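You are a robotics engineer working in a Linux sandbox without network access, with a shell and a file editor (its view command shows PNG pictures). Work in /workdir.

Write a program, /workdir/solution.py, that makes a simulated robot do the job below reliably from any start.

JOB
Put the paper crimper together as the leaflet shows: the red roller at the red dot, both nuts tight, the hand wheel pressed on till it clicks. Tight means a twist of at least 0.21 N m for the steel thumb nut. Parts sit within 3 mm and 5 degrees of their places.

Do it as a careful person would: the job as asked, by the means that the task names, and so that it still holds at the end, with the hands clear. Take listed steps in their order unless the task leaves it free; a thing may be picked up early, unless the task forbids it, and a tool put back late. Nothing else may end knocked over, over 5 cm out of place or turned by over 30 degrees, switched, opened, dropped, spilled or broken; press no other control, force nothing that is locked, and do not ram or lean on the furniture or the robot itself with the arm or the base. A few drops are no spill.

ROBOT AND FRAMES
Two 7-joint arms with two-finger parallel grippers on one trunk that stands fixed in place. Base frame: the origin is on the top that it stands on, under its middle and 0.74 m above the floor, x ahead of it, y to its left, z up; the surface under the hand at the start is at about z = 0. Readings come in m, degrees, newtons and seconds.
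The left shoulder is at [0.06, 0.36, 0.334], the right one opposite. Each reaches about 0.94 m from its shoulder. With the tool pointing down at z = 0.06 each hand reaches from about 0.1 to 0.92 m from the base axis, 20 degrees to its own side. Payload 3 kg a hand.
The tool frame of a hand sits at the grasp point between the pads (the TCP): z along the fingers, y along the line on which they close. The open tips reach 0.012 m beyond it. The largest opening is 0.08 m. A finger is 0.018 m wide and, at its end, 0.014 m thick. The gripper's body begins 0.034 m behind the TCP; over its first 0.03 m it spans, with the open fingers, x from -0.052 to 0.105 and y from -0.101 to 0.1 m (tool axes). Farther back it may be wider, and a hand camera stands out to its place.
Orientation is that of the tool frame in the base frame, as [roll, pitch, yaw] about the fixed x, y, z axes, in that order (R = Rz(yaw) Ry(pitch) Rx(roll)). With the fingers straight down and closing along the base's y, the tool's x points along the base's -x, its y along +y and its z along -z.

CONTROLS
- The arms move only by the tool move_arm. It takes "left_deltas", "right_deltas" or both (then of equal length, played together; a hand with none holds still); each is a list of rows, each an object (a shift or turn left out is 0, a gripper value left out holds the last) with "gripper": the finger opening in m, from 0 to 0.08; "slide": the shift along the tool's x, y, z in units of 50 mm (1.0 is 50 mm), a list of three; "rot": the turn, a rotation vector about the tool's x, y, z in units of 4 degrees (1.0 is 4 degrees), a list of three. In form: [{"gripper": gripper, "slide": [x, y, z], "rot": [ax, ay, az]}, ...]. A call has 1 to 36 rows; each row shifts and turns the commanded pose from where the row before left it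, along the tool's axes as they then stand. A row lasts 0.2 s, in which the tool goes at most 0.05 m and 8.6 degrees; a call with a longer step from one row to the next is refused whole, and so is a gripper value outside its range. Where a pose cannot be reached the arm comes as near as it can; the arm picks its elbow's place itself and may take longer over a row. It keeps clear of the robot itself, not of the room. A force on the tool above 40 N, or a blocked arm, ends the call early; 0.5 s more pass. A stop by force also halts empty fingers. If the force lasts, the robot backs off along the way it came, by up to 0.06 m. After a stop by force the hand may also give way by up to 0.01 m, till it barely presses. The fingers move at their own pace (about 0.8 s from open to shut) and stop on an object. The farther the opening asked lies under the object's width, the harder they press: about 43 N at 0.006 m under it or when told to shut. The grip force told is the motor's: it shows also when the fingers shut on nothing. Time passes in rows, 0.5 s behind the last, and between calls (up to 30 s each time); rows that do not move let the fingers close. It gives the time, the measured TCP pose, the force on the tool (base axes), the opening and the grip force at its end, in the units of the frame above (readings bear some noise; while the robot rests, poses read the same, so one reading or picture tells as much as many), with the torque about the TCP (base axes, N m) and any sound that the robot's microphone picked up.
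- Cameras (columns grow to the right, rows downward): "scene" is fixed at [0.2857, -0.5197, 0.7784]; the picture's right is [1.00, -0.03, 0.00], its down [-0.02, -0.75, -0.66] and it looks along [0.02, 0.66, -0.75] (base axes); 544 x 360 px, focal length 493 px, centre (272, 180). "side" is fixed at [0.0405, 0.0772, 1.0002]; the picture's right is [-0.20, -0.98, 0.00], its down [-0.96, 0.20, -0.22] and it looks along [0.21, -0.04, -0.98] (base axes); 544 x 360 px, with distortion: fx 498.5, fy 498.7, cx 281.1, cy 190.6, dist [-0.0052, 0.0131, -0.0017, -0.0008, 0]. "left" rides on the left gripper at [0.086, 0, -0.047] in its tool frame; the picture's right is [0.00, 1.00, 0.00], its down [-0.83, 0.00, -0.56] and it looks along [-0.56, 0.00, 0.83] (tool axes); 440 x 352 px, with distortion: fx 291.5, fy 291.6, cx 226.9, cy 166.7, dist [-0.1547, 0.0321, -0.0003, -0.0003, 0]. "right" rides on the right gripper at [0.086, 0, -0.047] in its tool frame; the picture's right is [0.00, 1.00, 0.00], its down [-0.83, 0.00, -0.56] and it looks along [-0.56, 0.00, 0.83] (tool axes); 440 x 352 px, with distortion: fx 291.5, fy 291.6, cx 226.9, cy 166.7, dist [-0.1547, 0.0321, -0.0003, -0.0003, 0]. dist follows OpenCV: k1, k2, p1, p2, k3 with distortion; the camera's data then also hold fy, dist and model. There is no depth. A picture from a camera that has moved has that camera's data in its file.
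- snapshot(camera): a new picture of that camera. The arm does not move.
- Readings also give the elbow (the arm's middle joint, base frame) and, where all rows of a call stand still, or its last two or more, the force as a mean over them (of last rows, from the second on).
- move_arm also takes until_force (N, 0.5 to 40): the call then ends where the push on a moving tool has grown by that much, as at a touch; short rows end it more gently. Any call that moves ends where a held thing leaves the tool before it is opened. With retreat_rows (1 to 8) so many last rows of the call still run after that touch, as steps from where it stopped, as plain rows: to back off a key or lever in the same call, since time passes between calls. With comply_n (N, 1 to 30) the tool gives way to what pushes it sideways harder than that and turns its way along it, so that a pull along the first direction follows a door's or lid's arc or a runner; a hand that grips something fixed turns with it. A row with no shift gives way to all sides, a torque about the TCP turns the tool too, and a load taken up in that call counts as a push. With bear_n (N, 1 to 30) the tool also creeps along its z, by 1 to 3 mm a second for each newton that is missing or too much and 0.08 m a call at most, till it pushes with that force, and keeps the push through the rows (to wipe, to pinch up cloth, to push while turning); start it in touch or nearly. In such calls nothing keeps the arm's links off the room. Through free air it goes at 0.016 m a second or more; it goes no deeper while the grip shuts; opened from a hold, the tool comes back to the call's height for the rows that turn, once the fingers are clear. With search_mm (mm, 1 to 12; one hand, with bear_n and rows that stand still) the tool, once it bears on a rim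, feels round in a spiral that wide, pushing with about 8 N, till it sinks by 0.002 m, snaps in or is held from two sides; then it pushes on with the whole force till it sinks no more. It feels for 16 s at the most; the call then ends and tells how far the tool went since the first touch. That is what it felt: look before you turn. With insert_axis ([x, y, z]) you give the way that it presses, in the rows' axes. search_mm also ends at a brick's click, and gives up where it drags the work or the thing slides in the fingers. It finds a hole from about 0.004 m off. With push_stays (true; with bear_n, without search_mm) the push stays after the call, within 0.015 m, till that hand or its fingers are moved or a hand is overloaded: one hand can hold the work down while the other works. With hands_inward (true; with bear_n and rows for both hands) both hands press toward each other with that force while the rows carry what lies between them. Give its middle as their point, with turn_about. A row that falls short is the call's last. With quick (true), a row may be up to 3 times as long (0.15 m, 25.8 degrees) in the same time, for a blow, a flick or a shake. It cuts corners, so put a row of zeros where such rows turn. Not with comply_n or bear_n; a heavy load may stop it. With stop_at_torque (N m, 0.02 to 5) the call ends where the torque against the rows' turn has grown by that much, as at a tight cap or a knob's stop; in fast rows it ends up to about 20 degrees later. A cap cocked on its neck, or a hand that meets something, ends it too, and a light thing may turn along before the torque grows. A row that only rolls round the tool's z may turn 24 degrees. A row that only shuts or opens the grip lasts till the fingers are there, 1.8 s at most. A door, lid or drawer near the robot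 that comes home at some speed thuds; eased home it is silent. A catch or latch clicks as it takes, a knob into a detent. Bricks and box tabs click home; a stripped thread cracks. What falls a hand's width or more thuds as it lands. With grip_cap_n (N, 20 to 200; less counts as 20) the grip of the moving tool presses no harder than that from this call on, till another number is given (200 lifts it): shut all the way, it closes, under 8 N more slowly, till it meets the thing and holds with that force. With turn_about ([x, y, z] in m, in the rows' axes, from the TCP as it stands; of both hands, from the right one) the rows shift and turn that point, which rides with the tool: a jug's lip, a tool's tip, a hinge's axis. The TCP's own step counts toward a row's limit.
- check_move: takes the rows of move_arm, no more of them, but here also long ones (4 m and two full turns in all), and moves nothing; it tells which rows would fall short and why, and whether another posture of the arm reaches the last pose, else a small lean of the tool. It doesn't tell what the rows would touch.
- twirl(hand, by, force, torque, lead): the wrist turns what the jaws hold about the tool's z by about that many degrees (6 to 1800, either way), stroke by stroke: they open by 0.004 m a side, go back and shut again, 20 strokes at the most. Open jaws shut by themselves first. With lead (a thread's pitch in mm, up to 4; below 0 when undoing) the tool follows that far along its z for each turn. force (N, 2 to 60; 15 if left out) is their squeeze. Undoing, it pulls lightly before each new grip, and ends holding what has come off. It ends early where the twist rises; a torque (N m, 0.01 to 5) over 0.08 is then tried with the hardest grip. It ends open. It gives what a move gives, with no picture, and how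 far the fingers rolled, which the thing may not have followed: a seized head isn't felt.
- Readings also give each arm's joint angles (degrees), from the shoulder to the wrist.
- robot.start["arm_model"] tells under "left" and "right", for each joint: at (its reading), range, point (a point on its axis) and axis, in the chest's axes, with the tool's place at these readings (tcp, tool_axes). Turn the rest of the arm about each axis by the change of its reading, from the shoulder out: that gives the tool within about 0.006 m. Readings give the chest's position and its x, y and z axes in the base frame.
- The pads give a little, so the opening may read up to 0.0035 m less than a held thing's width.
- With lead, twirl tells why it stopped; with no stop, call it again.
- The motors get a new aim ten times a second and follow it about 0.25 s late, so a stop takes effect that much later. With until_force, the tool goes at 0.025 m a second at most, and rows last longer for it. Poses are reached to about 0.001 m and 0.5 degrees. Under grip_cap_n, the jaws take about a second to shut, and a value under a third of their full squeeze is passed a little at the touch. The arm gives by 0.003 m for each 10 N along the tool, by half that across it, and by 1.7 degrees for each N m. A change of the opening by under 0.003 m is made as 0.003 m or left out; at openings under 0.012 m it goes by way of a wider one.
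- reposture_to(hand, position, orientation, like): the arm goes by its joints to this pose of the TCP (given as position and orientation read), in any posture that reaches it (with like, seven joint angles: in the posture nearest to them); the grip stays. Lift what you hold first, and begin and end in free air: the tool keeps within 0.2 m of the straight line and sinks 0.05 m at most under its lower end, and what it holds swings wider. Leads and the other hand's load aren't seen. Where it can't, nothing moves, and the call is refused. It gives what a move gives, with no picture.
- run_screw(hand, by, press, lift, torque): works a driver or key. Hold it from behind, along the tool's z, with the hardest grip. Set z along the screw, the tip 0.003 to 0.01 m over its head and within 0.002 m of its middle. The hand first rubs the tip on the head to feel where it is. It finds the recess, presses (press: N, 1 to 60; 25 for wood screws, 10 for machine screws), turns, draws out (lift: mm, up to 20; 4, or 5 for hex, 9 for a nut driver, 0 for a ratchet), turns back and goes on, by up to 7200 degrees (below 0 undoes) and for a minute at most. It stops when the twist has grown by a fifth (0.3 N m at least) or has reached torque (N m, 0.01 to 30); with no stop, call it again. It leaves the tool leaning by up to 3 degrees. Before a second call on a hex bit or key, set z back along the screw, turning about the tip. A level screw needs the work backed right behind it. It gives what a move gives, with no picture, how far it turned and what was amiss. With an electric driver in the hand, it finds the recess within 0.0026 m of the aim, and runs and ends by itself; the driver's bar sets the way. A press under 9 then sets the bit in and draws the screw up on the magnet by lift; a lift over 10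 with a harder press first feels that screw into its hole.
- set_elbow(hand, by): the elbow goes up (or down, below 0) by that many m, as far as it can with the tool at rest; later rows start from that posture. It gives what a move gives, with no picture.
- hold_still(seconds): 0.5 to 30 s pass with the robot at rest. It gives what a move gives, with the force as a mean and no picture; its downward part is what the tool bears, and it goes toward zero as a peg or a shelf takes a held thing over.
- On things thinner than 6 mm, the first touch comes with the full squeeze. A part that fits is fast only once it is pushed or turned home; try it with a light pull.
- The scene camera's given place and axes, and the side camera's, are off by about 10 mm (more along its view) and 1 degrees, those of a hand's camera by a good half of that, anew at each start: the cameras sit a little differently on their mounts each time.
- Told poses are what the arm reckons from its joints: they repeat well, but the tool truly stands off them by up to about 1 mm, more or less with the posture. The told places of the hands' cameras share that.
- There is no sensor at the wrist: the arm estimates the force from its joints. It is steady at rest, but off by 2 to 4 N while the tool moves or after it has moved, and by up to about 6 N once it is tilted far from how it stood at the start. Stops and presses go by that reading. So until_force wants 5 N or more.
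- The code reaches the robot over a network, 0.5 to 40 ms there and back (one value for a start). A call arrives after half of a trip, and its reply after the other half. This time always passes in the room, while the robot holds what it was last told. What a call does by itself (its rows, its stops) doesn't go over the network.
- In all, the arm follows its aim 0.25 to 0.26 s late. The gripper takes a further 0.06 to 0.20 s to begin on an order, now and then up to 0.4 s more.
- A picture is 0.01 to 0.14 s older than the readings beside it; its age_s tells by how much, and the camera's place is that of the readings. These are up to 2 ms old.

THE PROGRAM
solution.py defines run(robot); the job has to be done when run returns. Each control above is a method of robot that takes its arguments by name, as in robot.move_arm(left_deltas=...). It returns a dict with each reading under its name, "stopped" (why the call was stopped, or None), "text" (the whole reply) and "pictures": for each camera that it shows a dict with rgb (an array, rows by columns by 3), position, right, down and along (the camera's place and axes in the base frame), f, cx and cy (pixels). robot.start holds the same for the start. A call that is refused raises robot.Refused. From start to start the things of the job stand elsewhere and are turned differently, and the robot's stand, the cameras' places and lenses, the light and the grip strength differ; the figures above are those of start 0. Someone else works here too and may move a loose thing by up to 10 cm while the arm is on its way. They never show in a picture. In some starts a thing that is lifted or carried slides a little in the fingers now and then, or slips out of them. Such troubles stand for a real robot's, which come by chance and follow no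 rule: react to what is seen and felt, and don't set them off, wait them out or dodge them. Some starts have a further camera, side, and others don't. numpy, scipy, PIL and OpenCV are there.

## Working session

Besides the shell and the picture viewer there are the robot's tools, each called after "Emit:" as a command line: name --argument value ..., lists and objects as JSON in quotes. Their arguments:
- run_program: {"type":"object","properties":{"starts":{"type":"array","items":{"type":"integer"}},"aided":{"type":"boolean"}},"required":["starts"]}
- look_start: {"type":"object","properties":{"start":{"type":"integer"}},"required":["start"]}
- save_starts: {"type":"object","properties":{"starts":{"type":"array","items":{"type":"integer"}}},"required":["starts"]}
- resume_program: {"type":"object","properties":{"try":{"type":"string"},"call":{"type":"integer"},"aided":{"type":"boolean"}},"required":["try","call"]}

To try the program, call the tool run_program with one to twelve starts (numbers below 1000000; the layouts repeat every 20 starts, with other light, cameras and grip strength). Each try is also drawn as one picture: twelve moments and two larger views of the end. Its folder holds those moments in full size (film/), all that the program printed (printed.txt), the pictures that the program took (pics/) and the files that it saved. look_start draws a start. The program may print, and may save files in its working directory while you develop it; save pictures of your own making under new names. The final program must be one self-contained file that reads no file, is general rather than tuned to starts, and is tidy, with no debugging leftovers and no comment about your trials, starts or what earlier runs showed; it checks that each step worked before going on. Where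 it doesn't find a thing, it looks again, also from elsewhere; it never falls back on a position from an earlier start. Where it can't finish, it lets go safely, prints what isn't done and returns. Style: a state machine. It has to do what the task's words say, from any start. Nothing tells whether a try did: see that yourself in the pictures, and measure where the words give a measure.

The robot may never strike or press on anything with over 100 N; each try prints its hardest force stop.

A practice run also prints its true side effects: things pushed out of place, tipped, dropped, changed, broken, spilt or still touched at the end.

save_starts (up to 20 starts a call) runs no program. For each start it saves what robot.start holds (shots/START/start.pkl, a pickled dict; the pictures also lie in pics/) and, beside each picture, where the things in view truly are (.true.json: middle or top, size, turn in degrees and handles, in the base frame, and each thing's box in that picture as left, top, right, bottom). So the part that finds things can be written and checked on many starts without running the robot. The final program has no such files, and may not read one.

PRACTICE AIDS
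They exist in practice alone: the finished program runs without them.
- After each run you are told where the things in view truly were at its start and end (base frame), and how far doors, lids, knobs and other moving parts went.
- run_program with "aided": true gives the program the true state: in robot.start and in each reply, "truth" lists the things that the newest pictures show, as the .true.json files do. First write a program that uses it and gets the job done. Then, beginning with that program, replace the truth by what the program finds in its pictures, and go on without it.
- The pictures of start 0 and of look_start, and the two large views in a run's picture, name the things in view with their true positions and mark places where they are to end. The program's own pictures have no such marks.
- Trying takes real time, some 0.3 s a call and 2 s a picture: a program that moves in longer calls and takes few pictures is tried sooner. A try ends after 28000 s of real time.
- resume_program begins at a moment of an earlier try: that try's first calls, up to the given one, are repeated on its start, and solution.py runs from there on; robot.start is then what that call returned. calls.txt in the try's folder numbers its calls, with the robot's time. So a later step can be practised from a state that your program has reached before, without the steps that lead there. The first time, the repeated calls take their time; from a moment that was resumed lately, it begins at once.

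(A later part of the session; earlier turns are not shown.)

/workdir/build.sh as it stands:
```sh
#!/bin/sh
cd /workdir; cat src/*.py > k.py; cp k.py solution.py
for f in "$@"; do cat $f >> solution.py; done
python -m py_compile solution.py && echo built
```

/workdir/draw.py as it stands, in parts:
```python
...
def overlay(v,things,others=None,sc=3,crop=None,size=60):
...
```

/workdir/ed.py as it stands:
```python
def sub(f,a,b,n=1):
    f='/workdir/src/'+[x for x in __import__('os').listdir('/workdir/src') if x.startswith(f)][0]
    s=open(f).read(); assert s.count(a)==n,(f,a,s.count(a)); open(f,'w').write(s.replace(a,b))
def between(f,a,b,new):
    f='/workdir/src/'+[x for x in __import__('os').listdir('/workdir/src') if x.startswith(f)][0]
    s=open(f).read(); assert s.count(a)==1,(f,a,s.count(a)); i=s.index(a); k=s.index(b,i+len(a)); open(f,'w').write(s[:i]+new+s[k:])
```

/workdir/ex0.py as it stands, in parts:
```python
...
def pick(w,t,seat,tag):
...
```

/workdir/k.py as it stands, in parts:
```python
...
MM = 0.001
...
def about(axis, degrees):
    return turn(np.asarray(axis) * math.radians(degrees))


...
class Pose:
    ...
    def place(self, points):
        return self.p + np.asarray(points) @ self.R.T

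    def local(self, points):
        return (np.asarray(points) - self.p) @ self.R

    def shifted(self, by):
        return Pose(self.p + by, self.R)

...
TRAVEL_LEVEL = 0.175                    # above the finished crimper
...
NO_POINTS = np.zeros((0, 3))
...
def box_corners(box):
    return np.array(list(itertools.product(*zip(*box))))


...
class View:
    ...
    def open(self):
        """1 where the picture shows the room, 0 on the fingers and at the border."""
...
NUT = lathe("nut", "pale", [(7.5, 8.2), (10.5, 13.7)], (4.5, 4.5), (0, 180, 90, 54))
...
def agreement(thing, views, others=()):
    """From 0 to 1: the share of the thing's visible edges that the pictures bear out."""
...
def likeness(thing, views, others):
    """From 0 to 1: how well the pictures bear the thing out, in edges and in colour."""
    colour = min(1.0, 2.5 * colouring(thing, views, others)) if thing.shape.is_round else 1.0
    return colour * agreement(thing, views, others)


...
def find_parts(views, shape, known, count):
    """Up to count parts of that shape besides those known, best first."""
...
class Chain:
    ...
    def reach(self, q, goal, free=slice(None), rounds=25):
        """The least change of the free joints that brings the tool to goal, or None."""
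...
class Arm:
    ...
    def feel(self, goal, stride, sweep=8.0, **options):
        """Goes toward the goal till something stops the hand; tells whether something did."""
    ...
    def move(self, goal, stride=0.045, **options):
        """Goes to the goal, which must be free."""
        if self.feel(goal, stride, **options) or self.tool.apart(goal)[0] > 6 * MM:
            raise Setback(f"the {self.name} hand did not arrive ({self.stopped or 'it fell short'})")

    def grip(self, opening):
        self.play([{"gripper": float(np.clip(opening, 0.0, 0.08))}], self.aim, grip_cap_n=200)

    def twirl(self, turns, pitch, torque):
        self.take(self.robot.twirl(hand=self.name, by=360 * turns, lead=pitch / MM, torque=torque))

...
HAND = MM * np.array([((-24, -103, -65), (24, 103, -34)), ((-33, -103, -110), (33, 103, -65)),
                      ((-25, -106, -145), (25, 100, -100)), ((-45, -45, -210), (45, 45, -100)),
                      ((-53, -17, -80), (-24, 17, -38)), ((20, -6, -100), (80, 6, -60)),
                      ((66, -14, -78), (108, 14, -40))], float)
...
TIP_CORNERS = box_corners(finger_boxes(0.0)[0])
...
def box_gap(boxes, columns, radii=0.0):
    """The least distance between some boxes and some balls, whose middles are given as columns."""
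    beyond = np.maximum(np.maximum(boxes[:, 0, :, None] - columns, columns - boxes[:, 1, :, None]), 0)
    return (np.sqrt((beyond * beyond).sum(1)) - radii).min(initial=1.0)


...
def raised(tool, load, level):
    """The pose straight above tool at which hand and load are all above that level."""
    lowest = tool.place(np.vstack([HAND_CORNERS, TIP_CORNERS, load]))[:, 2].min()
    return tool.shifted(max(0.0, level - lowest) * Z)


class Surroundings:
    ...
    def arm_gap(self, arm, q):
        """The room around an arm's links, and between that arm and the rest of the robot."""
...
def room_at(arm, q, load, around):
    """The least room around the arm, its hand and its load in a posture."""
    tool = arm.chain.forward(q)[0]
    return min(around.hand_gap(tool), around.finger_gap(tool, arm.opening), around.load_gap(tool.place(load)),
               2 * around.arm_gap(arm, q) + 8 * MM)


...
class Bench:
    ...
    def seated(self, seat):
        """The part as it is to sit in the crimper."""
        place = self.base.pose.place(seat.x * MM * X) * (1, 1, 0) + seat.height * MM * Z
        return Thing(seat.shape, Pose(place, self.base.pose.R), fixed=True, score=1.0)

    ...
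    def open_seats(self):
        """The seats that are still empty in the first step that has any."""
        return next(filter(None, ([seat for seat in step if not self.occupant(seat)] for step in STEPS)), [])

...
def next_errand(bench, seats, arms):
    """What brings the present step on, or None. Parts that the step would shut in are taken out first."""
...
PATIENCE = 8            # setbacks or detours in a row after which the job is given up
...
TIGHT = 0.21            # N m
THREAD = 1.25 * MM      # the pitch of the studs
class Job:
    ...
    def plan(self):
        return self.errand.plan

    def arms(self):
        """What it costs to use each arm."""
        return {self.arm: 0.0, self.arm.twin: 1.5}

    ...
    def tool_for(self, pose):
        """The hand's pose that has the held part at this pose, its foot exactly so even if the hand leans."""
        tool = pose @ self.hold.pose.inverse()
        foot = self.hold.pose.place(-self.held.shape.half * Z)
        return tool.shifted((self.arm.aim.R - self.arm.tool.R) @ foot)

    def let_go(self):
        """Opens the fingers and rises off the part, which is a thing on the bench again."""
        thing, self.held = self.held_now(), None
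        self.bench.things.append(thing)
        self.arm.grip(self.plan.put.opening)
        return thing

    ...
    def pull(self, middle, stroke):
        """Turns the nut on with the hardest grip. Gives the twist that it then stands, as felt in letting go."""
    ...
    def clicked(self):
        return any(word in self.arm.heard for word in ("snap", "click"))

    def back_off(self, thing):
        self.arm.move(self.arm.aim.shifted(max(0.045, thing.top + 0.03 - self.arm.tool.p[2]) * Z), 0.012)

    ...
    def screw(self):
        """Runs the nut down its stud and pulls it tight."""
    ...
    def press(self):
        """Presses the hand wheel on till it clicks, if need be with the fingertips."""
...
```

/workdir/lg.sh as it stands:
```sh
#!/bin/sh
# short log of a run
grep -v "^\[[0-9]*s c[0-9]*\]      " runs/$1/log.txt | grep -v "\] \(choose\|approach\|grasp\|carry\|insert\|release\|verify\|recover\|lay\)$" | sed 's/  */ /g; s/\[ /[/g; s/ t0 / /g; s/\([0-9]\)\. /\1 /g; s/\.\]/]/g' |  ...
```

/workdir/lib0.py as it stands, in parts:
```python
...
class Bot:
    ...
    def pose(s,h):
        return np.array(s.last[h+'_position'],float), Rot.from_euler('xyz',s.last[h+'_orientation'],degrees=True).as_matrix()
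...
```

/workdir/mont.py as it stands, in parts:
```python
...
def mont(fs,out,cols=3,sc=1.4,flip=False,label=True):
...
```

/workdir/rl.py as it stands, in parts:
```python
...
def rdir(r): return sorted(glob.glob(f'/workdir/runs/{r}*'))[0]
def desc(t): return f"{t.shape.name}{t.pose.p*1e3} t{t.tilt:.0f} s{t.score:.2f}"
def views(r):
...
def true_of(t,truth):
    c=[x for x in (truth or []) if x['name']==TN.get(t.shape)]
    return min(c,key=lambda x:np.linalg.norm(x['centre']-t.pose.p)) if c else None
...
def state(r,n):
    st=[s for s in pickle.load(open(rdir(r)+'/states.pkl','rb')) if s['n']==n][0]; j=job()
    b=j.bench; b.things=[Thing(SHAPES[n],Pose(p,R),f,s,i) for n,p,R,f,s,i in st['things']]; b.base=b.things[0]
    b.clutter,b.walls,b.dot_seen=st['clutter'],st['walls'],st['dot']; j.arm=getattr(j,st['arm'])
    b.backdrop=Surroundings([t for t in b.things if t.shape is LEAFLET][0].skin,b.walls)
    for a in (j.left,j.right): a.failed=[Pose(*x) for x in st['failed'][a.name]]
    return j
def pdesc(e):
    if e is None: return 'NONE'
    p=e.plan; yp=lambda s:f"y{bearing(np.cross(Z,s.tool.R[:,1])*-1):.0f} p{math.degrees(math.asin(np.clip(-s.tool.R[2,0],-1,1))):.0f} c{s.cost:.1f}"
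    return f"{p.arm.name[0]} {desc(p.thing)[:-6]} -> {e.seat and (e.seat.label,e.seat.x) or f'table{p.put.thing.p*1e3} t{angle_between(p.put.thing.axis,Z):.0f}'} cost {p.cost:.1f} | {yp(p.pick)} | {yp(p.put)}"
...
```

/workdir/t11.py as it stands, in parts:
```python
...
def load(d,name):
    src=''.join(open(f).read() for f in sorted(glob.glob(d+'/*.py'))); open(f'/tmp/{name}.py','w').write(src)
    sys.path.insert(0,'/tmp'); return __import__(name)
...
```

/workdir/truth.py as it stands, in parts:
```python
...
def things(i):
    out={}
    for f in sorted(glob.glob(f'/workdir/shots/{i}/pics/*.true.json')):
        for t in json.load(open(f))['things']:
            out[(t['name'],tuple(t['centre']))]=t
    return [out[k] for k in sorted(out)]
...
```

```bash
cd /workdir && python - <<'E'
from ed import *
between('80','    def pull(self, middle, stroke):','    def clicked(self):','''    def twists(self, middle):
        """Turns the nut on in small steps with the hardest grip, and gives the twist after each as felt in letting go.

        The pads carry most on the nut's flats, so the steps sweep over some of these.
        """
        arm = self.arm
        arm.move(Pose(middle.p, middle.R @ about(Z, -35)))
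        for angle in range(-28, 36, 7):
            arm.grip(0.0)
            arm.feel(Pose(middle.p, middle.R @ about(Z, angle)), 2 * MM, sweep=3.6)
            strained = arm.moment
            arm.grip(self.plan.put.opening)
            yield (strained - arm.moment)[2]

''')
between('80','    def screw(self):','    def press(self):','''    def screw(self):
        """Runs the nut down its stud till it resists or must be down."""
        arm, nut = self.arm, self.plan.thing
        if self.held:
            self.let_go()
        while True:
            way = nut.pose.p[2] - self.bench.seated(self.errand.seat).pose.p[2]
            start, turns = arm.aim, np.clip(way / THREAD + 1, 1, 2)
            sunk = min(way, THREAD * arm.twirl(turns, THREAD, 1.4 * TIGHT))
            resisted, nut.pose = arm.stopped, nut.pose.shifted(-sunk * Z)
            arm.grip(self.plan.put.opening)
            arm.move(Pose(self.tool_for(nut.pose).p, start.R))
            if resisted or turns < 2:
                return self.tighten

    def tighten(self):
        """Pulls at the nut till it has twice stood more than the twist that counts as tight."""
        twists = []
        for twist in self.twists(self.arm.aim):
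            twists.append(twist)
            self.firm += twist > 1.2 * TIGHT
            if self.firm == 2:
                break
        self.pulls += 1
        if self.firm < 2 and self.pulls < PATIENCE:
            return self.screw if np.mean(twists) < TIGHT / 3 else self.tighten
        if self.firm < 2:
            self.doubts.append("a thumb nut slipped in the fingers before it stood the twist asked for")
        self.back_off(self.plan.thing)
        return self.verify

''')
E
./lg.sh 029_start6 190 | grep -v "seating\|true seat\|over seat\| err \|twist" | head -70
```

```text
[0s c0] begin
[78s c34] walls [690.4 533 ] dot True base [358.1 75 9 ] 90.0 plate[169.9 91.8 5 ] s0.74; red roller[397.1 2.9 62 ] s0.66; sleeve[335 -202.2 66 ] s0.85; sleeve[420.4 324.3 66 ] s0.81; hand w
[81s c34] PLAN 4s right bush[338.9 72.8 26 ] s0.74 -> ('lower bush', 15.5) cost 2.9 hold [0 0 14] | yaw80 pit-0 o35 c0.0 | yaw-120 pit-0 o35 c1.7
[99s c46] SETBACK the right arm was stopped on its way (stopped (right hand): the held thing left the tool; the commanded pose is now the measured one)
[99s c46] survey
[120s c66] walls [690.4 533 ] dot True base [358.1 75 9 ] 90.0 plate[169.9 91.8 5 ] s0.74; red roller[396.7 2.9 62 ] s0.66; sleeve[335.1 -202.2 66 ] s0.85; sleeve[419.6 324 66 ] s0.81; hand 
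[134s c66] PLAN 13s right bush[201.9 -97.4 8 ] s0.74 -> ('lower bush', 15.5) cost 6.0 hold [0 0 14] | yaw-0 pit-0 o35 c2.7 | yaw-120 pit-0 o35 c2.0
[165s c85] PLAN 15s right red roller[396.7 2.9 62 ] s0.66 -> table[450 -215 62] cost 0.3 hold [0 0 47] | yaw-0 pit-0 o22 c0.0 | yaw-0 pit-0 o22 c0.1
[184s c103] inspect
[190s c114] walls [690.4 533 ] dot True base [358.1 75 9 ] 90.0 plate[169.9 91.8 5 ] s0.74; sleeve[335.1 -202.2 66 ] s0.85; sleeve[419.6 324 66 ] s0.81; hand wheel[420.4 169.4 13.5] s0.55; i
[194s c114] PLAN 5s right bush[327.4 12.4 26 ] s0.74 -> ('lower bush', -15.5) cost 8.6 hold [3 0 14] | yaw-160 pit-8 o35 c2.3 | yaw120 pit-8 o35 c4.2
[210s c133] PLAN 2s right bush[333.6 81.1 28.4] t90 s0.39 -> table[210 10 9.6] t21 cost 6.5 hold [-1.2 0 11.1] | yaw-162 pit-48 o35 c1.9 | yaw-135 pit21 o35 c3.1
[210s c133] inspect
[216s c148] walls [690.4 533 ] dot True base [358.1 75 9 ] 90.0 plate[169.9 91.8 5 ] s0.74; sleeve[335.1 -202.2 66 ] s0.85; sleeve[419.6 324 66 ] s0.81; hand wheel[420.4 169.4 13.5] s0.55; i
[218s c148] PLAN 2s right bush[332.9 83.4 28.4] t90 s0.52 -> table[210 10 9.2] t14 cost 6.5 hold [-1.3 0 11.3] | yaw-166 pit-52 o35 c3.5 | yaw-135 pit24 o35 c1.6
[230s c166] inspect
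[240s c181] walls [690.4 533 ] dot True base [358.1 75 9 ] 90.0 plate[169.9 91.8 5 ] s0.74; sleeve[335.1 -202.2 66 ] s0.85; sleeve[419.6 324 66 ] s0.81; hand wheel[420.4 169.4 13.5] s0.55; i
[240s c181] PLAN 0s right red roller[451.3 -215.3 62 ] s0.61 -> ('red roller', -15.5) cost 0.3 hold [0 0 47] | yaw-0 pit-0 o22 c0.1 | yaw-0 pit-0 o22 c0.0
[258s c201] PLAN 1s left idle roller[493.8 354.5 55 ] s0.48 -> ('idle roller', 15.5) cost 2.4 hold [0 0 49] | yaw-0 pit-0 o22 c0.0 | yaw60 pit-0 o22 c0.6
[277s c222] PLAN 1s left sleeve[335.1 -202.2 66 ] s0.85 -> ('sleeve', -66) cost 1.7 hold [0 0 39] | yaw-0 pit-0 o32 c0.0 | yaw130 pit-0 o32 c1.3
[298s c242] PLAN 1s left sleeve[419.6 324 66 ] s0.81 -> ('sleeve', 66) cost 2.3 hold [-4.6 0 41.2] | yaw-0 pit-8 o32 c0.7 | yaw-50 pit-8 o32 c1.1
[314s c262] PLAN 1s right plate[169.9 91.8 5 ] s0.74 -> ('plate', 0) cost 2.6 hold [0 0 8.5] | yaw-147 pit-0 o54 c1.1 | yaw90 pit-0 o54 c0.0
[339s c283] PLAN 3s right bush[212 12.6 8 ] s0.65 -> ('upper bush', -15.5) cost 2.7 hold [0 0 14] | yaw-0 pit-0 o35 c1.1 | yaw40 pit-0 o35 c0.4
[357s c301] sag 4.0 [0.6 0.5 -4.4]
[363s c304] PLAN 4s left bush[324.6 215.2 8 ] t180 s0.65 -> table[210 55 12.5] t110 cost 15.7 hold [-2.8 0 9.8] | yaw180 pit-44 o35 c6.1 | yaw-90 pit26 o35 c5.0
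[363s c304] inspect
[374s c319] walls [690.4 533 ] dot True base [358.1 75 9 ] 90.0 hand wheel[420.4 169.4 13.5] s0.55; nut[314 -61.4 9 ] s0.71; nut[196.8 240.2 9 ] s0.60; bush[324.6 215.5 8 ] t180 s0.65
[377s c319] PLAN 2s left bush[324.6 215.5 8 ] t180 s0.65 -> table[210 55 12.5] t110 cost 15.7 hold [-2.8 0 9.8] | yaw180 pit-44 o35 c6.1 | yaw-90 pit26 o35 c5.0
[380s c322] REFUSED reposture_to it found no way there; nothing moved
[382s c326] check left hand would fall short: row 1, 2, 3, 4, 5, 6, 7, 8 (row 1: the arm would meet the robot's body; short by 0.007 m and 0.0 degrees; another posture of the arm reaches the
[382s c326] SETBACK the left arm cannot get down there
[382s c326] survey
[391s c338] walls [690.4 533 ] dot True base [358.1 75 9 ] 90.0 hand wheel[421.6 169.7 13.5] s0.55; nut[314 -61.4 9 ] s0.71; nut[196.8 240.2 9 ] s0.60; bush[324.6 215.5 8 ] t180 s0.65
[396s c338] PLAN 5s right bush[324.6 215.5 8 ] t180 s0.65 -> table[270 235 8] t180 cost 3.7 hold [0 0 7] | yaw80 pit-0 o35 c0.4 | yaw180 pit-0 o35 c0.6
[415s c356] inspect
[422s c366] walls [690.4 533 ] dot True base [358.1 75 9 ] 90.0 hand wheel[421.6 169.7 13.5] s0.55; nut[314 -61.4 9 ] s0.71; nut[196.8 240.2 9 ] s0.60; bush[269.1 235 8 ] t180 s0.64
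[427s c366] PLAN 5s right bush[269.1 235 8 ] t180 s0.64 -> table[210 -35 12.5] t110 cost 10.9 hold [-3.8 0 9.6] | yaw100 pit20 o35 c1.3 | yaw90 pit-50 o35 c6.5
[442s c384] inspect
[453s c399] walls [690.4 533 ] dot True base [358.1 75 9 ] 90.0 hand wheel[421.6 169.7 13.5] s0.55; nut[314 -61.4 9 ] s0.71; nut[196.8 240.2 9 ] s0.60; bush[208.9 -24.3 9.3] t57 s0.51
[456s c399] PLAN 3s right bush[208.9 -24.3 9.3] t57 s0.51 -> table[210 -20 8.7] t7 cost 3.7 hold [1.5 0 9.2] | yaw-92 pit-32 o35 c2.6 | yaw-135 pit18 o35 c0.7
[466s c412] REFUSED reposture_to it found no way there; nothing moved
[467s c414] REFUSED reposture_to it found no way there; nothing moved
[468s c416] REFUSED reposture_to it found no way there; nothing moved
[469s c417] SETBACK the right hand did not arrive (it fell short)
[474s c422] inspect
[484s c437] walls [690.4 533 ] dot True base [358.1 75 9 ] 90.0 hand wheel[421.6 169.7 13.5] s0.55; nut[314 -61.4 9 ] s0.71; nut[196.8 240.2 9 ] s0.60; bush[209.3 -24.1 9.3] t57 s0.54
[486s c437] PLAN 2s right bush[209.3 -24.1 9.3] t57 s0.54 -> table[210 -20 8.7] t7 cost 4.0 hold [-2.1 0 8.8] | yaw91 pit20 o35 c2.7 | yaw45 pit-30 o35 c1.0
[500s c455] inspect
[507s c470] walls [690.4 533 ] dot True base [358.1 75 9 ] 90.0 hand wheel[421.6 169.7 13.5] s0.55; nut[314 -61.4 9 ] s0.71; nut[196.8 240.2 9 ] s0.60; bush[210.4 -19.6 8 ] s0.64
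[509s c470] PLAN 2s right bush[210.4 -19.6 8 ] s0.64 -> ('upper bush', 15.5) cost 3.1 hold [0 0 14] | yaw-0 pit-0 o35 c1.5 | yaw50 pit-0 o35 c0.4
[520s c483] SETBACK the right arm was stopped on its way (stopped (right hand): the held thing left the tool; the commanded pose is now the measured one)
[520s c483] survey
[538s c503] walls [690.4 533 ] dot True base [358.1 75 9 ] 90.0 hand wheel[420.7 169.4 13.5] s0.55; nut[313.9 -61.4 9 ] s0.71; nut[196.9 240.2 9 ] s0.60; bush[214.7 21.3 8 ] s0.78
[541s c503] PLAN 3s right bush[214.7 21.3 8 ] s0.78 -> ('upper bush', 15.5) cost 1.7 hold [0 0 14] | yaw30 pit-0 o35 c0.1 | yaw50 pit-0 o35 c0.4
[561s c522] PLAN 0s right nut[313.9 -61.4 9 ] s0.71 -> ('thumb nut', -66) cost 1.2 hold [0 0 6.5] | yaw30 pit-0 o41 c1.0 | yaw-0 pit-0 o41 c0.0
[565s c533] SETBACK the right hand did not arrive (stopped in row 7 (right hand): the held thing left the tool; the commanded pose is now the measured one)
[566s c535] survey
[577s c556] walls [690.4 533 ] dot True base [358.1 75 9 ] 90.0 hand wheel[420.7 169.7 13.5] s0.55; nut[196.8 240.2 9 ] s0.60; nut[313 -59.7 9 ] s0.74
[577s c556] PLAN 0s right nut[313 -59.7 9 ] s0.74 -> ('thumb nut', -66) cost 1.2 hold [0 0 6.5] | yaw30 pit-0 o41 c1.0 | yaw-0 pit-0 o41 c0.0
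[587s c572] screw
[888s c677] PLAN 3s right nut[196.8 240.2 9 ] s0.60 -> table[210 145 9] cost 3.4 hold [1.4 0 11.7] | yaw120 pit24 o41 c1.8 | yaw90 pit24 o41 c1.1
[888s c677] SETBACK the right arm finds no clear way
[889s c679] survey
[889s c679] SETBACK the right arm finds no clear way
[889s c679] survey
[889s c679] SETBACK the right arm finds no clear way
[889s c679] survey
[890s c679] SETBACK the right arm finds no clear way
[890s c679] survey
[890s c679] SETBACK the right arm finds no clear way
```

```bash
cd /workdir && export OMP_NUM_THREADS=1 OPENBLAS_NUM_THREADS=1 && ./build.sh && grep -A12 "c675\]" runs/029_start6/log.txt | cut -c1-200 | head -20; cat > t20.py <<'E'
from rl import *
j=state('029_start6',677); b=j.bench
raw=pickle.load(open(rdir('029_start6')+'/views.pkl','rb')); x=raw[-1]; print([ (r['n'],r['q']) for r in raw[-4:]])
e=next_errand(b,b.open_seats(),j.arms()); print(pdesc(e)); p=e.plan; arm=p.arm
print(p.pick.q,p.put.q)
around=b.around(); load=NO_POINTS; arm.opening=.041
for level in TRAVEL_LEVEL+np.array([0,.04,.09,.15]):
    s,t=raised(Pose(x['p'],x['R']),load,level),raised(p.pick.tool,load,level)
    a,c=arm.chain.reach(x['q'],s),arm.chain.reach(p.pick.q,t); print(level,a,c)
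    for way in ([a,c],[a,arm.home,c]):
      for u,v in itertools.pairwise(way):
        qs=np.linspace(u,v,3+round(np.abs(u-v).max()/8))
        print(np.array([room_at(arm,q,load,around) for q in qs])*1e3)
E
timeout 200 python t20.py
```

```text
built
[883s c675]      move_ r [358.4   8.7 124.2] w41.1 F [0.2, -0.3, 0.3]    
[883s c675]   twist -0.13 40 yaw -50.5
[884s c676]      move_ r [358.3   8.3 169.6] w41.1 F [0.8, -1.3, -0.2]    
[884s c676] verify
[884s c677]   seating 0.56 nut[358.1   9.  117. ] t0 s0.74 1
[884s c677]   seating 0.56 nut[358.1   9.  117. ] t0 s1.00 1
[884s c677]   true seat [-0.1  0.   0. ] 0
[884s c677] choose
[888s c677]   PLAN 3s right nut[196.8 240.2   9. ] t0 s0.60 -> table[210. 145.   9.] t0 cost 3.4 hold [ 1.4  0.  11.7] | yaw120 pit24 o41 c1.8 | yaw90 pit24 o41 c1.1
[888s c677] approach
[888s c677]   SETBACK the right arm finds no clear way
[888s c677] recover
[889s c678]      move_ r [358.4   8.3 169.6] w41.1 F [0.8, -1.3, -0.2]    
[889s c679]      move_ r [357.9   8.9 209.8] w41.1 F [-0.3, -0.7, 1.1]    
[(556, array([  49.5,   -1. ,    6.8,  127.5,   -0.6,   37.5, -178.3])), (559, array([ 47.7, -11.8,   2.3, 156.5,   0.7,  35.2,  19.3])), (562, array([ 47. ,  11.8,   2.3, 156.5,  -2.7,  11.8,  21.8])), (677, array([ -34.2,   88.6,   95.6,  135. ,  -85.1,   93. , -208.5]))]
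r nut[196.8 240.2   9. ] t0 -> table[210. 145.   9.] t0 cost 3.4 | y120 p24 c1.8 | y90 p24 c1.1
[ 64.   40.1  15.  117.2  48.   10.  -92.4] [  29.9   42.2   30.   124.6 -112.     4.7   71.1]
0.175 [ -34.1   88.    97.8  134.6  -83.1   94.2 -208.6] [ 72.6  16.8   3.5 123.7  36.5  26.6 -75.3]
[ 20.   20.    7.6  16.2  20.    6.2 -36.3 -67.  -57.9 -33.  -39.7 -40.6 -33.6 -18.1   5.   19.8  20.   20.   20.   20. ]
[20.  20.   5.7  6.2  6.5  0.   0.   0.   9.  20.  11.7 10.1  5.6  1.5  3.3  8.3  7.   0.   0.   4.9 20.  20.  20.  20.  20.  20.  20.  20.  20.  20.  20.  20.  20.  20. ]
[20. 20. 20. 20. 20. 20. 20. 20. 20. 20. 20. 20. 20. 20. 20. 20. 20.]
0.215 [ -33.4   86.6  102.9  133.2  -78.6   97.  -208.7] [ 73.4  12.5   1.9 123.3  32.9  30.9 -71.3]
[ 20.   20.   20.   20.   20.   20.   -3.7 -37.2 -39.6 -13.1 -17.  -16.9  -7.6  10.5  20.   20.   20.   20.   20.   20. ]
[20.  20.  20.  20.  20.  20.   4.9  5.5 14.2 20.  20.  10.2  8.9 10.7 18.9 20.  14.5  0.   0.   0.  20.  20.  20.  20.  20.  20.  20.  20.  20.  20.  20.  20.  20.  20. ]
[20. 20. 20. 20. 20. 20. 20. 20. 20. 20. 20. 20. 20. 20. 20. 20.]
0.265 [ -32.2   84.4  108.8  130.3  -73.4  100.4 -208.9] [ 74.8   7.9  -0.3 121.7  29.1  36.7 -66.9]
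[20.  20.  20.  20.  20.  20.  20.  20.   2.2  5.7 15.  12.5 18.9 20.  20.  20.  20.  20.  20.  20.  12.7]
[20.  20.  20.  20.  20.  20.  20.  20.  20.  20.  20.   8.   0.   0.  10.7 20.  20.   0.   0.   0.   7.4 20.  20.  20.  20.  20.  20.  20.  20.  20.  20.  20.  20.  20. ]
[20.  20.  20.  20.  20.  20.  20.  20.  20.  20.  20.  20.  20.  20.  20.  12.7]
0.32499999999999996 [ -30.3   81.1  115.   125.5  -67.6  104.5 -209.4] [ 77.5   3.5  -3.8 118.3  25.4  44.  -62.5]
[20.  20.  20.  20.  20.  20.  20.  20.  20.  19.8 20.  20.  20.  20.  20.  20.  20.  20.  20.   9.1 20. ]
[20.  20.  20.  20.  20.  20.  20.  20.  20.  20.  20.  19.9  8.   0.2  1.5 20.  20.   7.2  0.   3.   4.9 20.  20.  20.  20.  20.  20.  20.  20.  20.  20.  20.  20.  20. ]
[20. 20. 20. 20. 20. 20. 20. 20. 20. 20. 20. 20. 20. 20. 20.]
```

```bash
cd /workdir && sed -n '/c649\]/,/c662\]/p' runs/029_start6/log.txt | cut -c1-170; ls runs/029_start6/film | head -20
```

```text
[823s c649]      move_ r [358.    9.3 123.7] w27.2 F [1.1, 1.7, 0.1]    
[824s c650]      move_ r [358.    9.3 123.7] w41.1 F [0.2, 0.8, 0.0]    
[824s c650]   twist 0.09 40 yaw -20.0
[863s c651]      twirl r [357.8   8.8 124.1] w42.2 F [0.4, -0.2, 2.2] {'torque': 0.294}   453.0
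[864s c652]      move_ r [359.4   8.7 124.6] w42.2 F [0.5, -0.8, -1.0]    
[865s c653]      move_ r [358.3   8.8 124.6] w27.2 F [1.9, -0.8, 0.8]    
[867s c654]      move_ r [358.4   8.7 124.6] w27.2 F [2.1, 0.5, -0.4]    
[868s c655]      move_ r [358.3   8.7 124.5] w41.1 F [1.6, -0.1, -0.3]    
[868s c655]   twist -0.06 33 yaw -50.4
[868s c656]      move_ r [358.4   8.7 124.5] w41.1 F [1.6, -0.2, -0.4]    
[869s c657]      move_ r [358.4   8.7 124.5] w27.2 F [2.0, 0.7, -0.4]    
[869s c658]      move_ r [358.4   8.7 124.5] w27.2 F [1.0, -0.1, -0.4]    
[870s c659]      move_ r [358.4   8.7 124.5] w41.1 F [1.6, -0.2, -0.4]    
[870s c659]   twist -0.06 26 yaw -50.5
[870s c660]      move_ r [358.4   8.7 124.5] w41.1 F [1.5, -0.1, -0.4]    
[871s c661]      move_ r [358.4   8.7 124.5] w27.2 F [1.8, 0.5, -0.4]    
[873s c662]      move_ r [358.4   8.7 124.4] w27.2 F [1.9, 0.7, -0.4]    
00_0s.png
01_36s.png
02_86s.png
03_152s.png
04_201s.png
05_294s.png
06_365s.png
07_513s.png
08_637s.png
09_907s.png
10_1125s.png
11_1334s.png
```

```bash
cd /workdir && ./lg.sh 029_start8 190 | grep -v "seating\|true seat\|over seat\| err \|twist" | sed -n 7,30p; sed -n '/c155\]/,/c165\]/p' runs/029_start8/log.txt | cut -c1-170
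```

```text
[153s c113] PLAN 1s right sleeve[467.8 -103.1 66 ] s0.87 -> ('sleeve', -66) cost 1.7 hold [0 0 39] | yaw-0 pit-0 o32 c0.0 | yaw50 pit-0 o32 c1.3
[170s c133] PLAN 2s left sleeve[460.7 447 66 ] s0.82 -> ('sleeve', 66) cost 3.2 hold [-9.1 0 40.2] | yaw-0 pit-16 o32 c0.4 | yaw30 pit-16 o32 c0.8
[189s c154] PLAN 1s left bush[464 101.7 8 ] s0.75 -> table[285 10 8] cost 3.9 hold [0.5 0 9.5] | yaw140 pit8 o35 c3.1 | yaw-0 pit8 o35 c0.3
[194s c163] SETBACK the fingers met something beside the bush
[194s c165] survey
[206s c178] walls [753 632] dot True base [408 174.9 9 ] 90.0 plate[225.5 119.5 5 ] s0.78; hand wheel[488 186.9 13.5] s0.59; bush[463.1 102.8 8 ] s0.75; bush[243.3 314.9 8 ] s0.75; nut[317.4
[207s c178] PLAN 1s right bush[463.1 102.8 8 ] s0.75 -> table[285 10 8] cost 5.1 hold [-3 0 9.5] | yaw140 pit8 o35 c2.0 | yaw-0 pit8 o35 c0.3
[220s c196] inspect
[228s c211] walls [753 632] dot True base [408 174.9 9 ] 90.0 plate[225.5 119.5 5 ] s0.78; hand wheel[488 186.9 13.5] s0.59; bush[243.3 314.9 8 ] s0.75; nut[317.4 -83.6 9 ] s0.72; nut[380.8 
[229s c211] PLAN 0s right plate[225.5 119.5 5 ] s0.78 -> ('plate', 0) cost 0.5 hold [0 0 8.5] | yaw58 pit-0 o54 c0.5 | yaw90 pit-0 o54 c0.0
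[264s c231] PLAN 14s right bush[286 9.5 8 ] s0.64 -> ('upper bush', -15.5) cost 1.6 hold [0 0 14] | yaw-0 pit-0 o35 c0.0 | yaw40 pit-0 o35 c0.4
[272s c238] GONE bush[286 9.5 8 ] s0.64 ([0.231, 0.044, 0.008], 0)
[272s c238] SETBACK the bush is no longer where it was
[272s c240] survey
[287s c261] GONE nut[380.8 -169.7 12.9] t51 s0.38 ([0.317, -0.083, 0.009], 0)
[306s c274] walls [753 632] dot True base [408 174.9 9 ] 90.0 hand wheel[488 186.4 13.5] s0.59; bush[243.5 315.1 8 ] s0.75; nut[317.6 -83.7 9 ] s0.72; bush[229.9 44.1 8 ] s0.79; nut[316.6 42
[320s c274] PLAN 15s left bush[229.9 44.1 8 ] s0.79 -> ('upper bush', -15.5) cost 3.1 hold [0 0 14] | yaw-0 pit-0 o35 c1.2 | yaw40 pit-0 o35 c0.7
[352s c293] PLAN 10s right bush[243.5 315.1 8 ] s0.75 -> ('upper bush', 15.5) cost 7.9 hold [-5.4 0 13.5] | yaw-50 pit-32 o35 c1.6 | yaw90 pit-32 o35 c2.7
[374s c314] PLAN 0s right nut[317.6 -83.7 9 ] s0.72 -> ('thumb nut', -66) cost 0.4 hold [0 0 6.5] | yaw-0 pit-0 o41 c0.2 | yaw-0 pit-0 o41 c0.0
[388s c331] screw
[749s c436] PLAN 2s right nut[316.6 428.3 9 ] s0.65 -> table[255 115 9] cost 2.4 hold [-1 0 6.4] | yaw-110 pit-16 o41 c1.2 | yaw-0 pit-16 o41 c1.1
[762s c455] inspect
[770s c470] SETBACK no nut shows where one was expected
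[770s c472] survey
[190s c155]      move_ l [410.6 242.4 189.3] w32.1 F [0.4, 0.2, 0.1]    
[191s c156]      repos l [464.6 101.  188.2] w32.1 F [0.8, 1.1, 0.1]    
[191s c157]      move_ l [464.7 101.1 188.2] w35.0 F [0.8, 0.9, 0.1]    
[192s c160]      move_ l [464.4 101.   62.8] w35.0 F [-0.5, 1.2, 0.1]    
[193s c161]   err [-0.9  0.8  0. ]
[193s c161] grasp
[193s c162]      move_ l [463.4 102.9  30.7] w35.0 F [1.1, 0.5, 1.0]    
[194s c163]      move_ l [463.5 102.8  29.2] w35.0 F [0.1, 0.9, 1.7] {'until_force': 10} row 3 (left hand): the force on the tool changed by as much as was asked; the com
[194s c163]   SETBACK the fingers met something beside the bush
[194s c163] recover
[194s c164]      move_ l [463.5 102.8  29.2] w35.0 F [0.3, 0.7, 1.6]    
[194s c165]      move_ l [463.8 102.4  69.1] w35.0 F [-0.7, 0.2, -1.0]    
```

```bash
cd /workdir && export OMP_NUM_THREADS=1 OPENBLAS_NUM_THREADS=1 && cat > t23.py <<'E'
from rl import *
j=state('029_start8',154); b=j.bench
V=[v for v in views('029_start8') if v.n==161][0]; raw=[r for r in pickle.load(open(rdir('029_start8')+'/views.pkl','rb')) if r['n']==161][0]
tool=Pose(np.array([463.5,102.8,29.2])*MM,V.tool.R); arm=j.left
q=arm.chain.reach(raw['q'],tool); print(q, b.around().arm_gap(arm,q))
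_,balls=arm.chain.balls(q)
for t in b.things:
    L=tool.local(t.skin); d=np.array([box_gap(HAND,p[:,None]) for p in L[::1]]) if len(L)<5000 else None
    if d is not None and d.min()<.03: print(desc(t),d.min()*1e3,L[d.argmin()]*1e3)
    g=cdist(balls[:,:3],t.skin).min(1)-balls[:,3]
    if g.min()<.04: print(' arm',desc(t),g.argmin(),g.min()*1e3)
cv2.imwrite('/tmp/m.png',V.rgb[:,:,::-1].astype(np.uint8))
E
timeout 200 python t23.py
```

```text
[  30.5   26.4    1.8  134.1   -4.1   27.7 -184. ] 0.045820151556376795
base[408.  174.9   9. ] t0 s0.69 9.993414787755853 [-52.4  27.  -40.7]
leaflet[643.5 177.6 132.7] t54 s0.00 17.538275314276785 [119.6 -20.8 -28.7]
red roller[408.  159.4  69. ] t0 s1.00 16.894115178739142 [-69.6  -6.4 -35. ]
sleeve[408.  108.9  58. ] t0 s1.00 5.21146084386824 [-52.1  22.2 -41.9]
```

```bash
cd /workdir && export OMP_NUM_THREADS=1 OPENBLAS_NUM_THREADS=1 && cat >> t23.py <<'E'
print(tool.local([[.408,.109,.124],[.408,.109,.098],[.408,.1595,.131],[.408,.1595,.097],[.408,.1905,.117]])*1e3)
print(tool.place(box_corners(HAND[6]))*1e3)
print(tool.place(TIP_CORNERS+[0,.0175,0])*1e3,tool.place(TIP_CORNERS*[1,-1,1]-[0,.0175,0])*1e3)
E
timeout 200 python t23.py | tail -32; ls runs/029_start8/film; ls runs/029_start8/pics | head -5
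```

```text
base[408.  174.9   9. ] t0 s0.69 9.993414787755853 [-52.4  27.  -40.7]
leaflet[643.5 177.6 132.7] t54 s0.00 17.538275314276785 [119.6 -20.8 -28.7]
red roller[408.  159.4  69. ] t0 s1.00 16.894115178739142 [-69.6  -6.4 -35. ]
sleeve[408.  108.9  58. ] t0 s1.00 5.21146084386824 [-52.1  22.2 -41.9]
[[ -59.4   30.9  -87.3]
 [ -55.7   30.9  -61.6]
 [ -92.5   -7.8  -89.7]
 [ -87.7   -7.8  -56. ]
 [-110.3  -31.5  -73. ]]
[[531.   64.5  97.1]
 [526.9  67.9  59.5]
 [513.   43.   97.1]
 [508.9  46.5  59.5]
 [562.8  37.7  91.2]
 [558.7  41.2  53.6]
 [544.8  16.3  91.2]
 [540.7  19.7  53.6]]
[[446.3  94.4  38.4]
 [444.1  96.2  18.6]
 [436.6  82.9  38.4]
 [434.5  84.7  18.6]
 [459.9  82.9  35.9]
 [457.8  84.8  16.1]
 [450.3  71.5  35.9]
 [448.1  73.3  16.1]] [[468.8 121.2  38.4]
 [466.6 123.   18.6]
 [478.4 132.7  38.4]
 [476.3 134.5  18.6]
 [482.4 109.8  35.9]
 [480.3 111.6  16.1]
 [492.1 121.2  35.9]
 [489.9 123.1  16.1]]
00_0s.png
01_36s.png
02_100s.png
03_128s.png
04_179s.png
05_252s.png
06_353s.png
07_505s.png
08_835s.png
09_1052s.png
10_1301s.png
11_1449s.png
000_left.json
000_left.png
000_right.json
000_right.png
000_scene.json
```

```bash
cd /workdir && export OMP_NUM_THREADS=1 OPENBLAS_NUM_THREADS=1 && sed -n '/c448\]/,/c470\]/p' runs/029_start8/log.txt | cut -c1-150; cat > t24.py <<'E'
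from rl import *; from draw import *; from mont import mont
V=[v for v in views('029_start8') if 455<v.n<=470]
ims=[]
for v in V:
    t=v.things[-1]; ims.append(overlay(v,[t],v.things,2)); print(desc(t),agreement(t,[v],v.things),likeness(t,[v],v.things),true_of(t,v.truth))
t=V[0].things[-1]
print([desc(x) for x in find_parts(V,NUT,V[0].things[:-1],1)])
mont(ims,'/tmp/m.png',3,0.5)
E
timeout 200 python t24.py
```

```text
[755s c448]      move_ r [316.9 426.5 191.3] w27.4 F [0.3, -1.4, -0.6]    
[758s c449]      repos r [ 360.6 -140.3  360.1] w27.2 F [-0.8, 0.7, -1.6]    
[759s c450]      repos r [255.7 115.2 190.6] w27.2 F [-0.5, 0.8, -1.4]    
[759s c450] lay
[760s c452]      move_ r [255.5 115.   29.9] w27.2 F [-0.3, 1.3, -2.5]    
[761s c453]      move_ r [256.4 114.8  15.7] w27.2 F [-0.3, 1.0, -0.7] {'until_force': 6} row 9 (right hand): the force on the tool changed by as much
[761s c454]      move_ r [256.4 114.8  15.6] w41.1 F [-0.5, 1.2, -1.0]    
[762s c455]      move_ r [256.5 114.8  60.8] w41.1 F [0.2, 0.7, -0.2]    
[762s c455] inspect
[762s c456]      move_ r [256.7 114.8 189.5] w41.1 F [-0.6, 0.9, -1.1]    
[763s c457]      repos r [263.5 128.3 186.7] w41.1 F [0.0, 0.5, -0.7]    
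[764s c459]      move_ r [263.7 129.1  98.4] w41.1 F [-0.1, 0.3, -1.2]    
[765s c461]      move_ r [263.3 128.9 186.3] w41.1 F [0.7, 1.2, -1.7]    
[765s c462]      repos r [269.3 106.6 186.7] w41.1 F [1.0, 0.2, -1.3]    
[766s c464]      move_ r [269.6 107.2  98.4] w41.1 F [1.1, 0.8, -2.2]    
[767s c466]      move_ r [269.1 107.3 187.1] w41.1 F [0.8, 0.2, -1.3]    
[767s c467]      repos r [247.6 100.9 187.4] w41.1 F [0.5, 1.0, -1.4]    
[768s c469]      move_ r [246.7 101.   97.8] w41.1 F [0.0, 0.0, -0.9]    
[770s c470]   SETBACK no nut shows where one was expected
nut[255.5 114.8   9.2] t0 s0.00 0.4451980068858498 0.4451980068858498 {'name': 'steel thumb nut', 'centre': [0.255, 0.115, 0.009], 'size': [0.028, 0.028, 0.018], 'yaw': -66.0, 'tilt': 0, 'foot_top_z': [0.0, 0.018]}
nut[255.5 114.8   9.2] t0 s0.00 0.40721681740552423 0.3122811011404119 {'name': 'steel thumb nut', 'centre': [0.255, 0.115, 0.009], 'size': [0.028, 0.028, 0.018], 'yaw': -66.0, 'tilt': 0, 'foot_top_z': [0.0, 0.018]}
nut[255.5 114.8   9.2] t0 s0.00 0.533961248170101 0.5049455440271231 {'name': 'steel thumb nut', 'centre': [0.255, 0.115, 0.009], 'size': [0.028, 0.028, 0.018], 'yaw': -66.0, 'tilt': 0, 'foot_top_z': [0.0, 0.018]}
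[]
```

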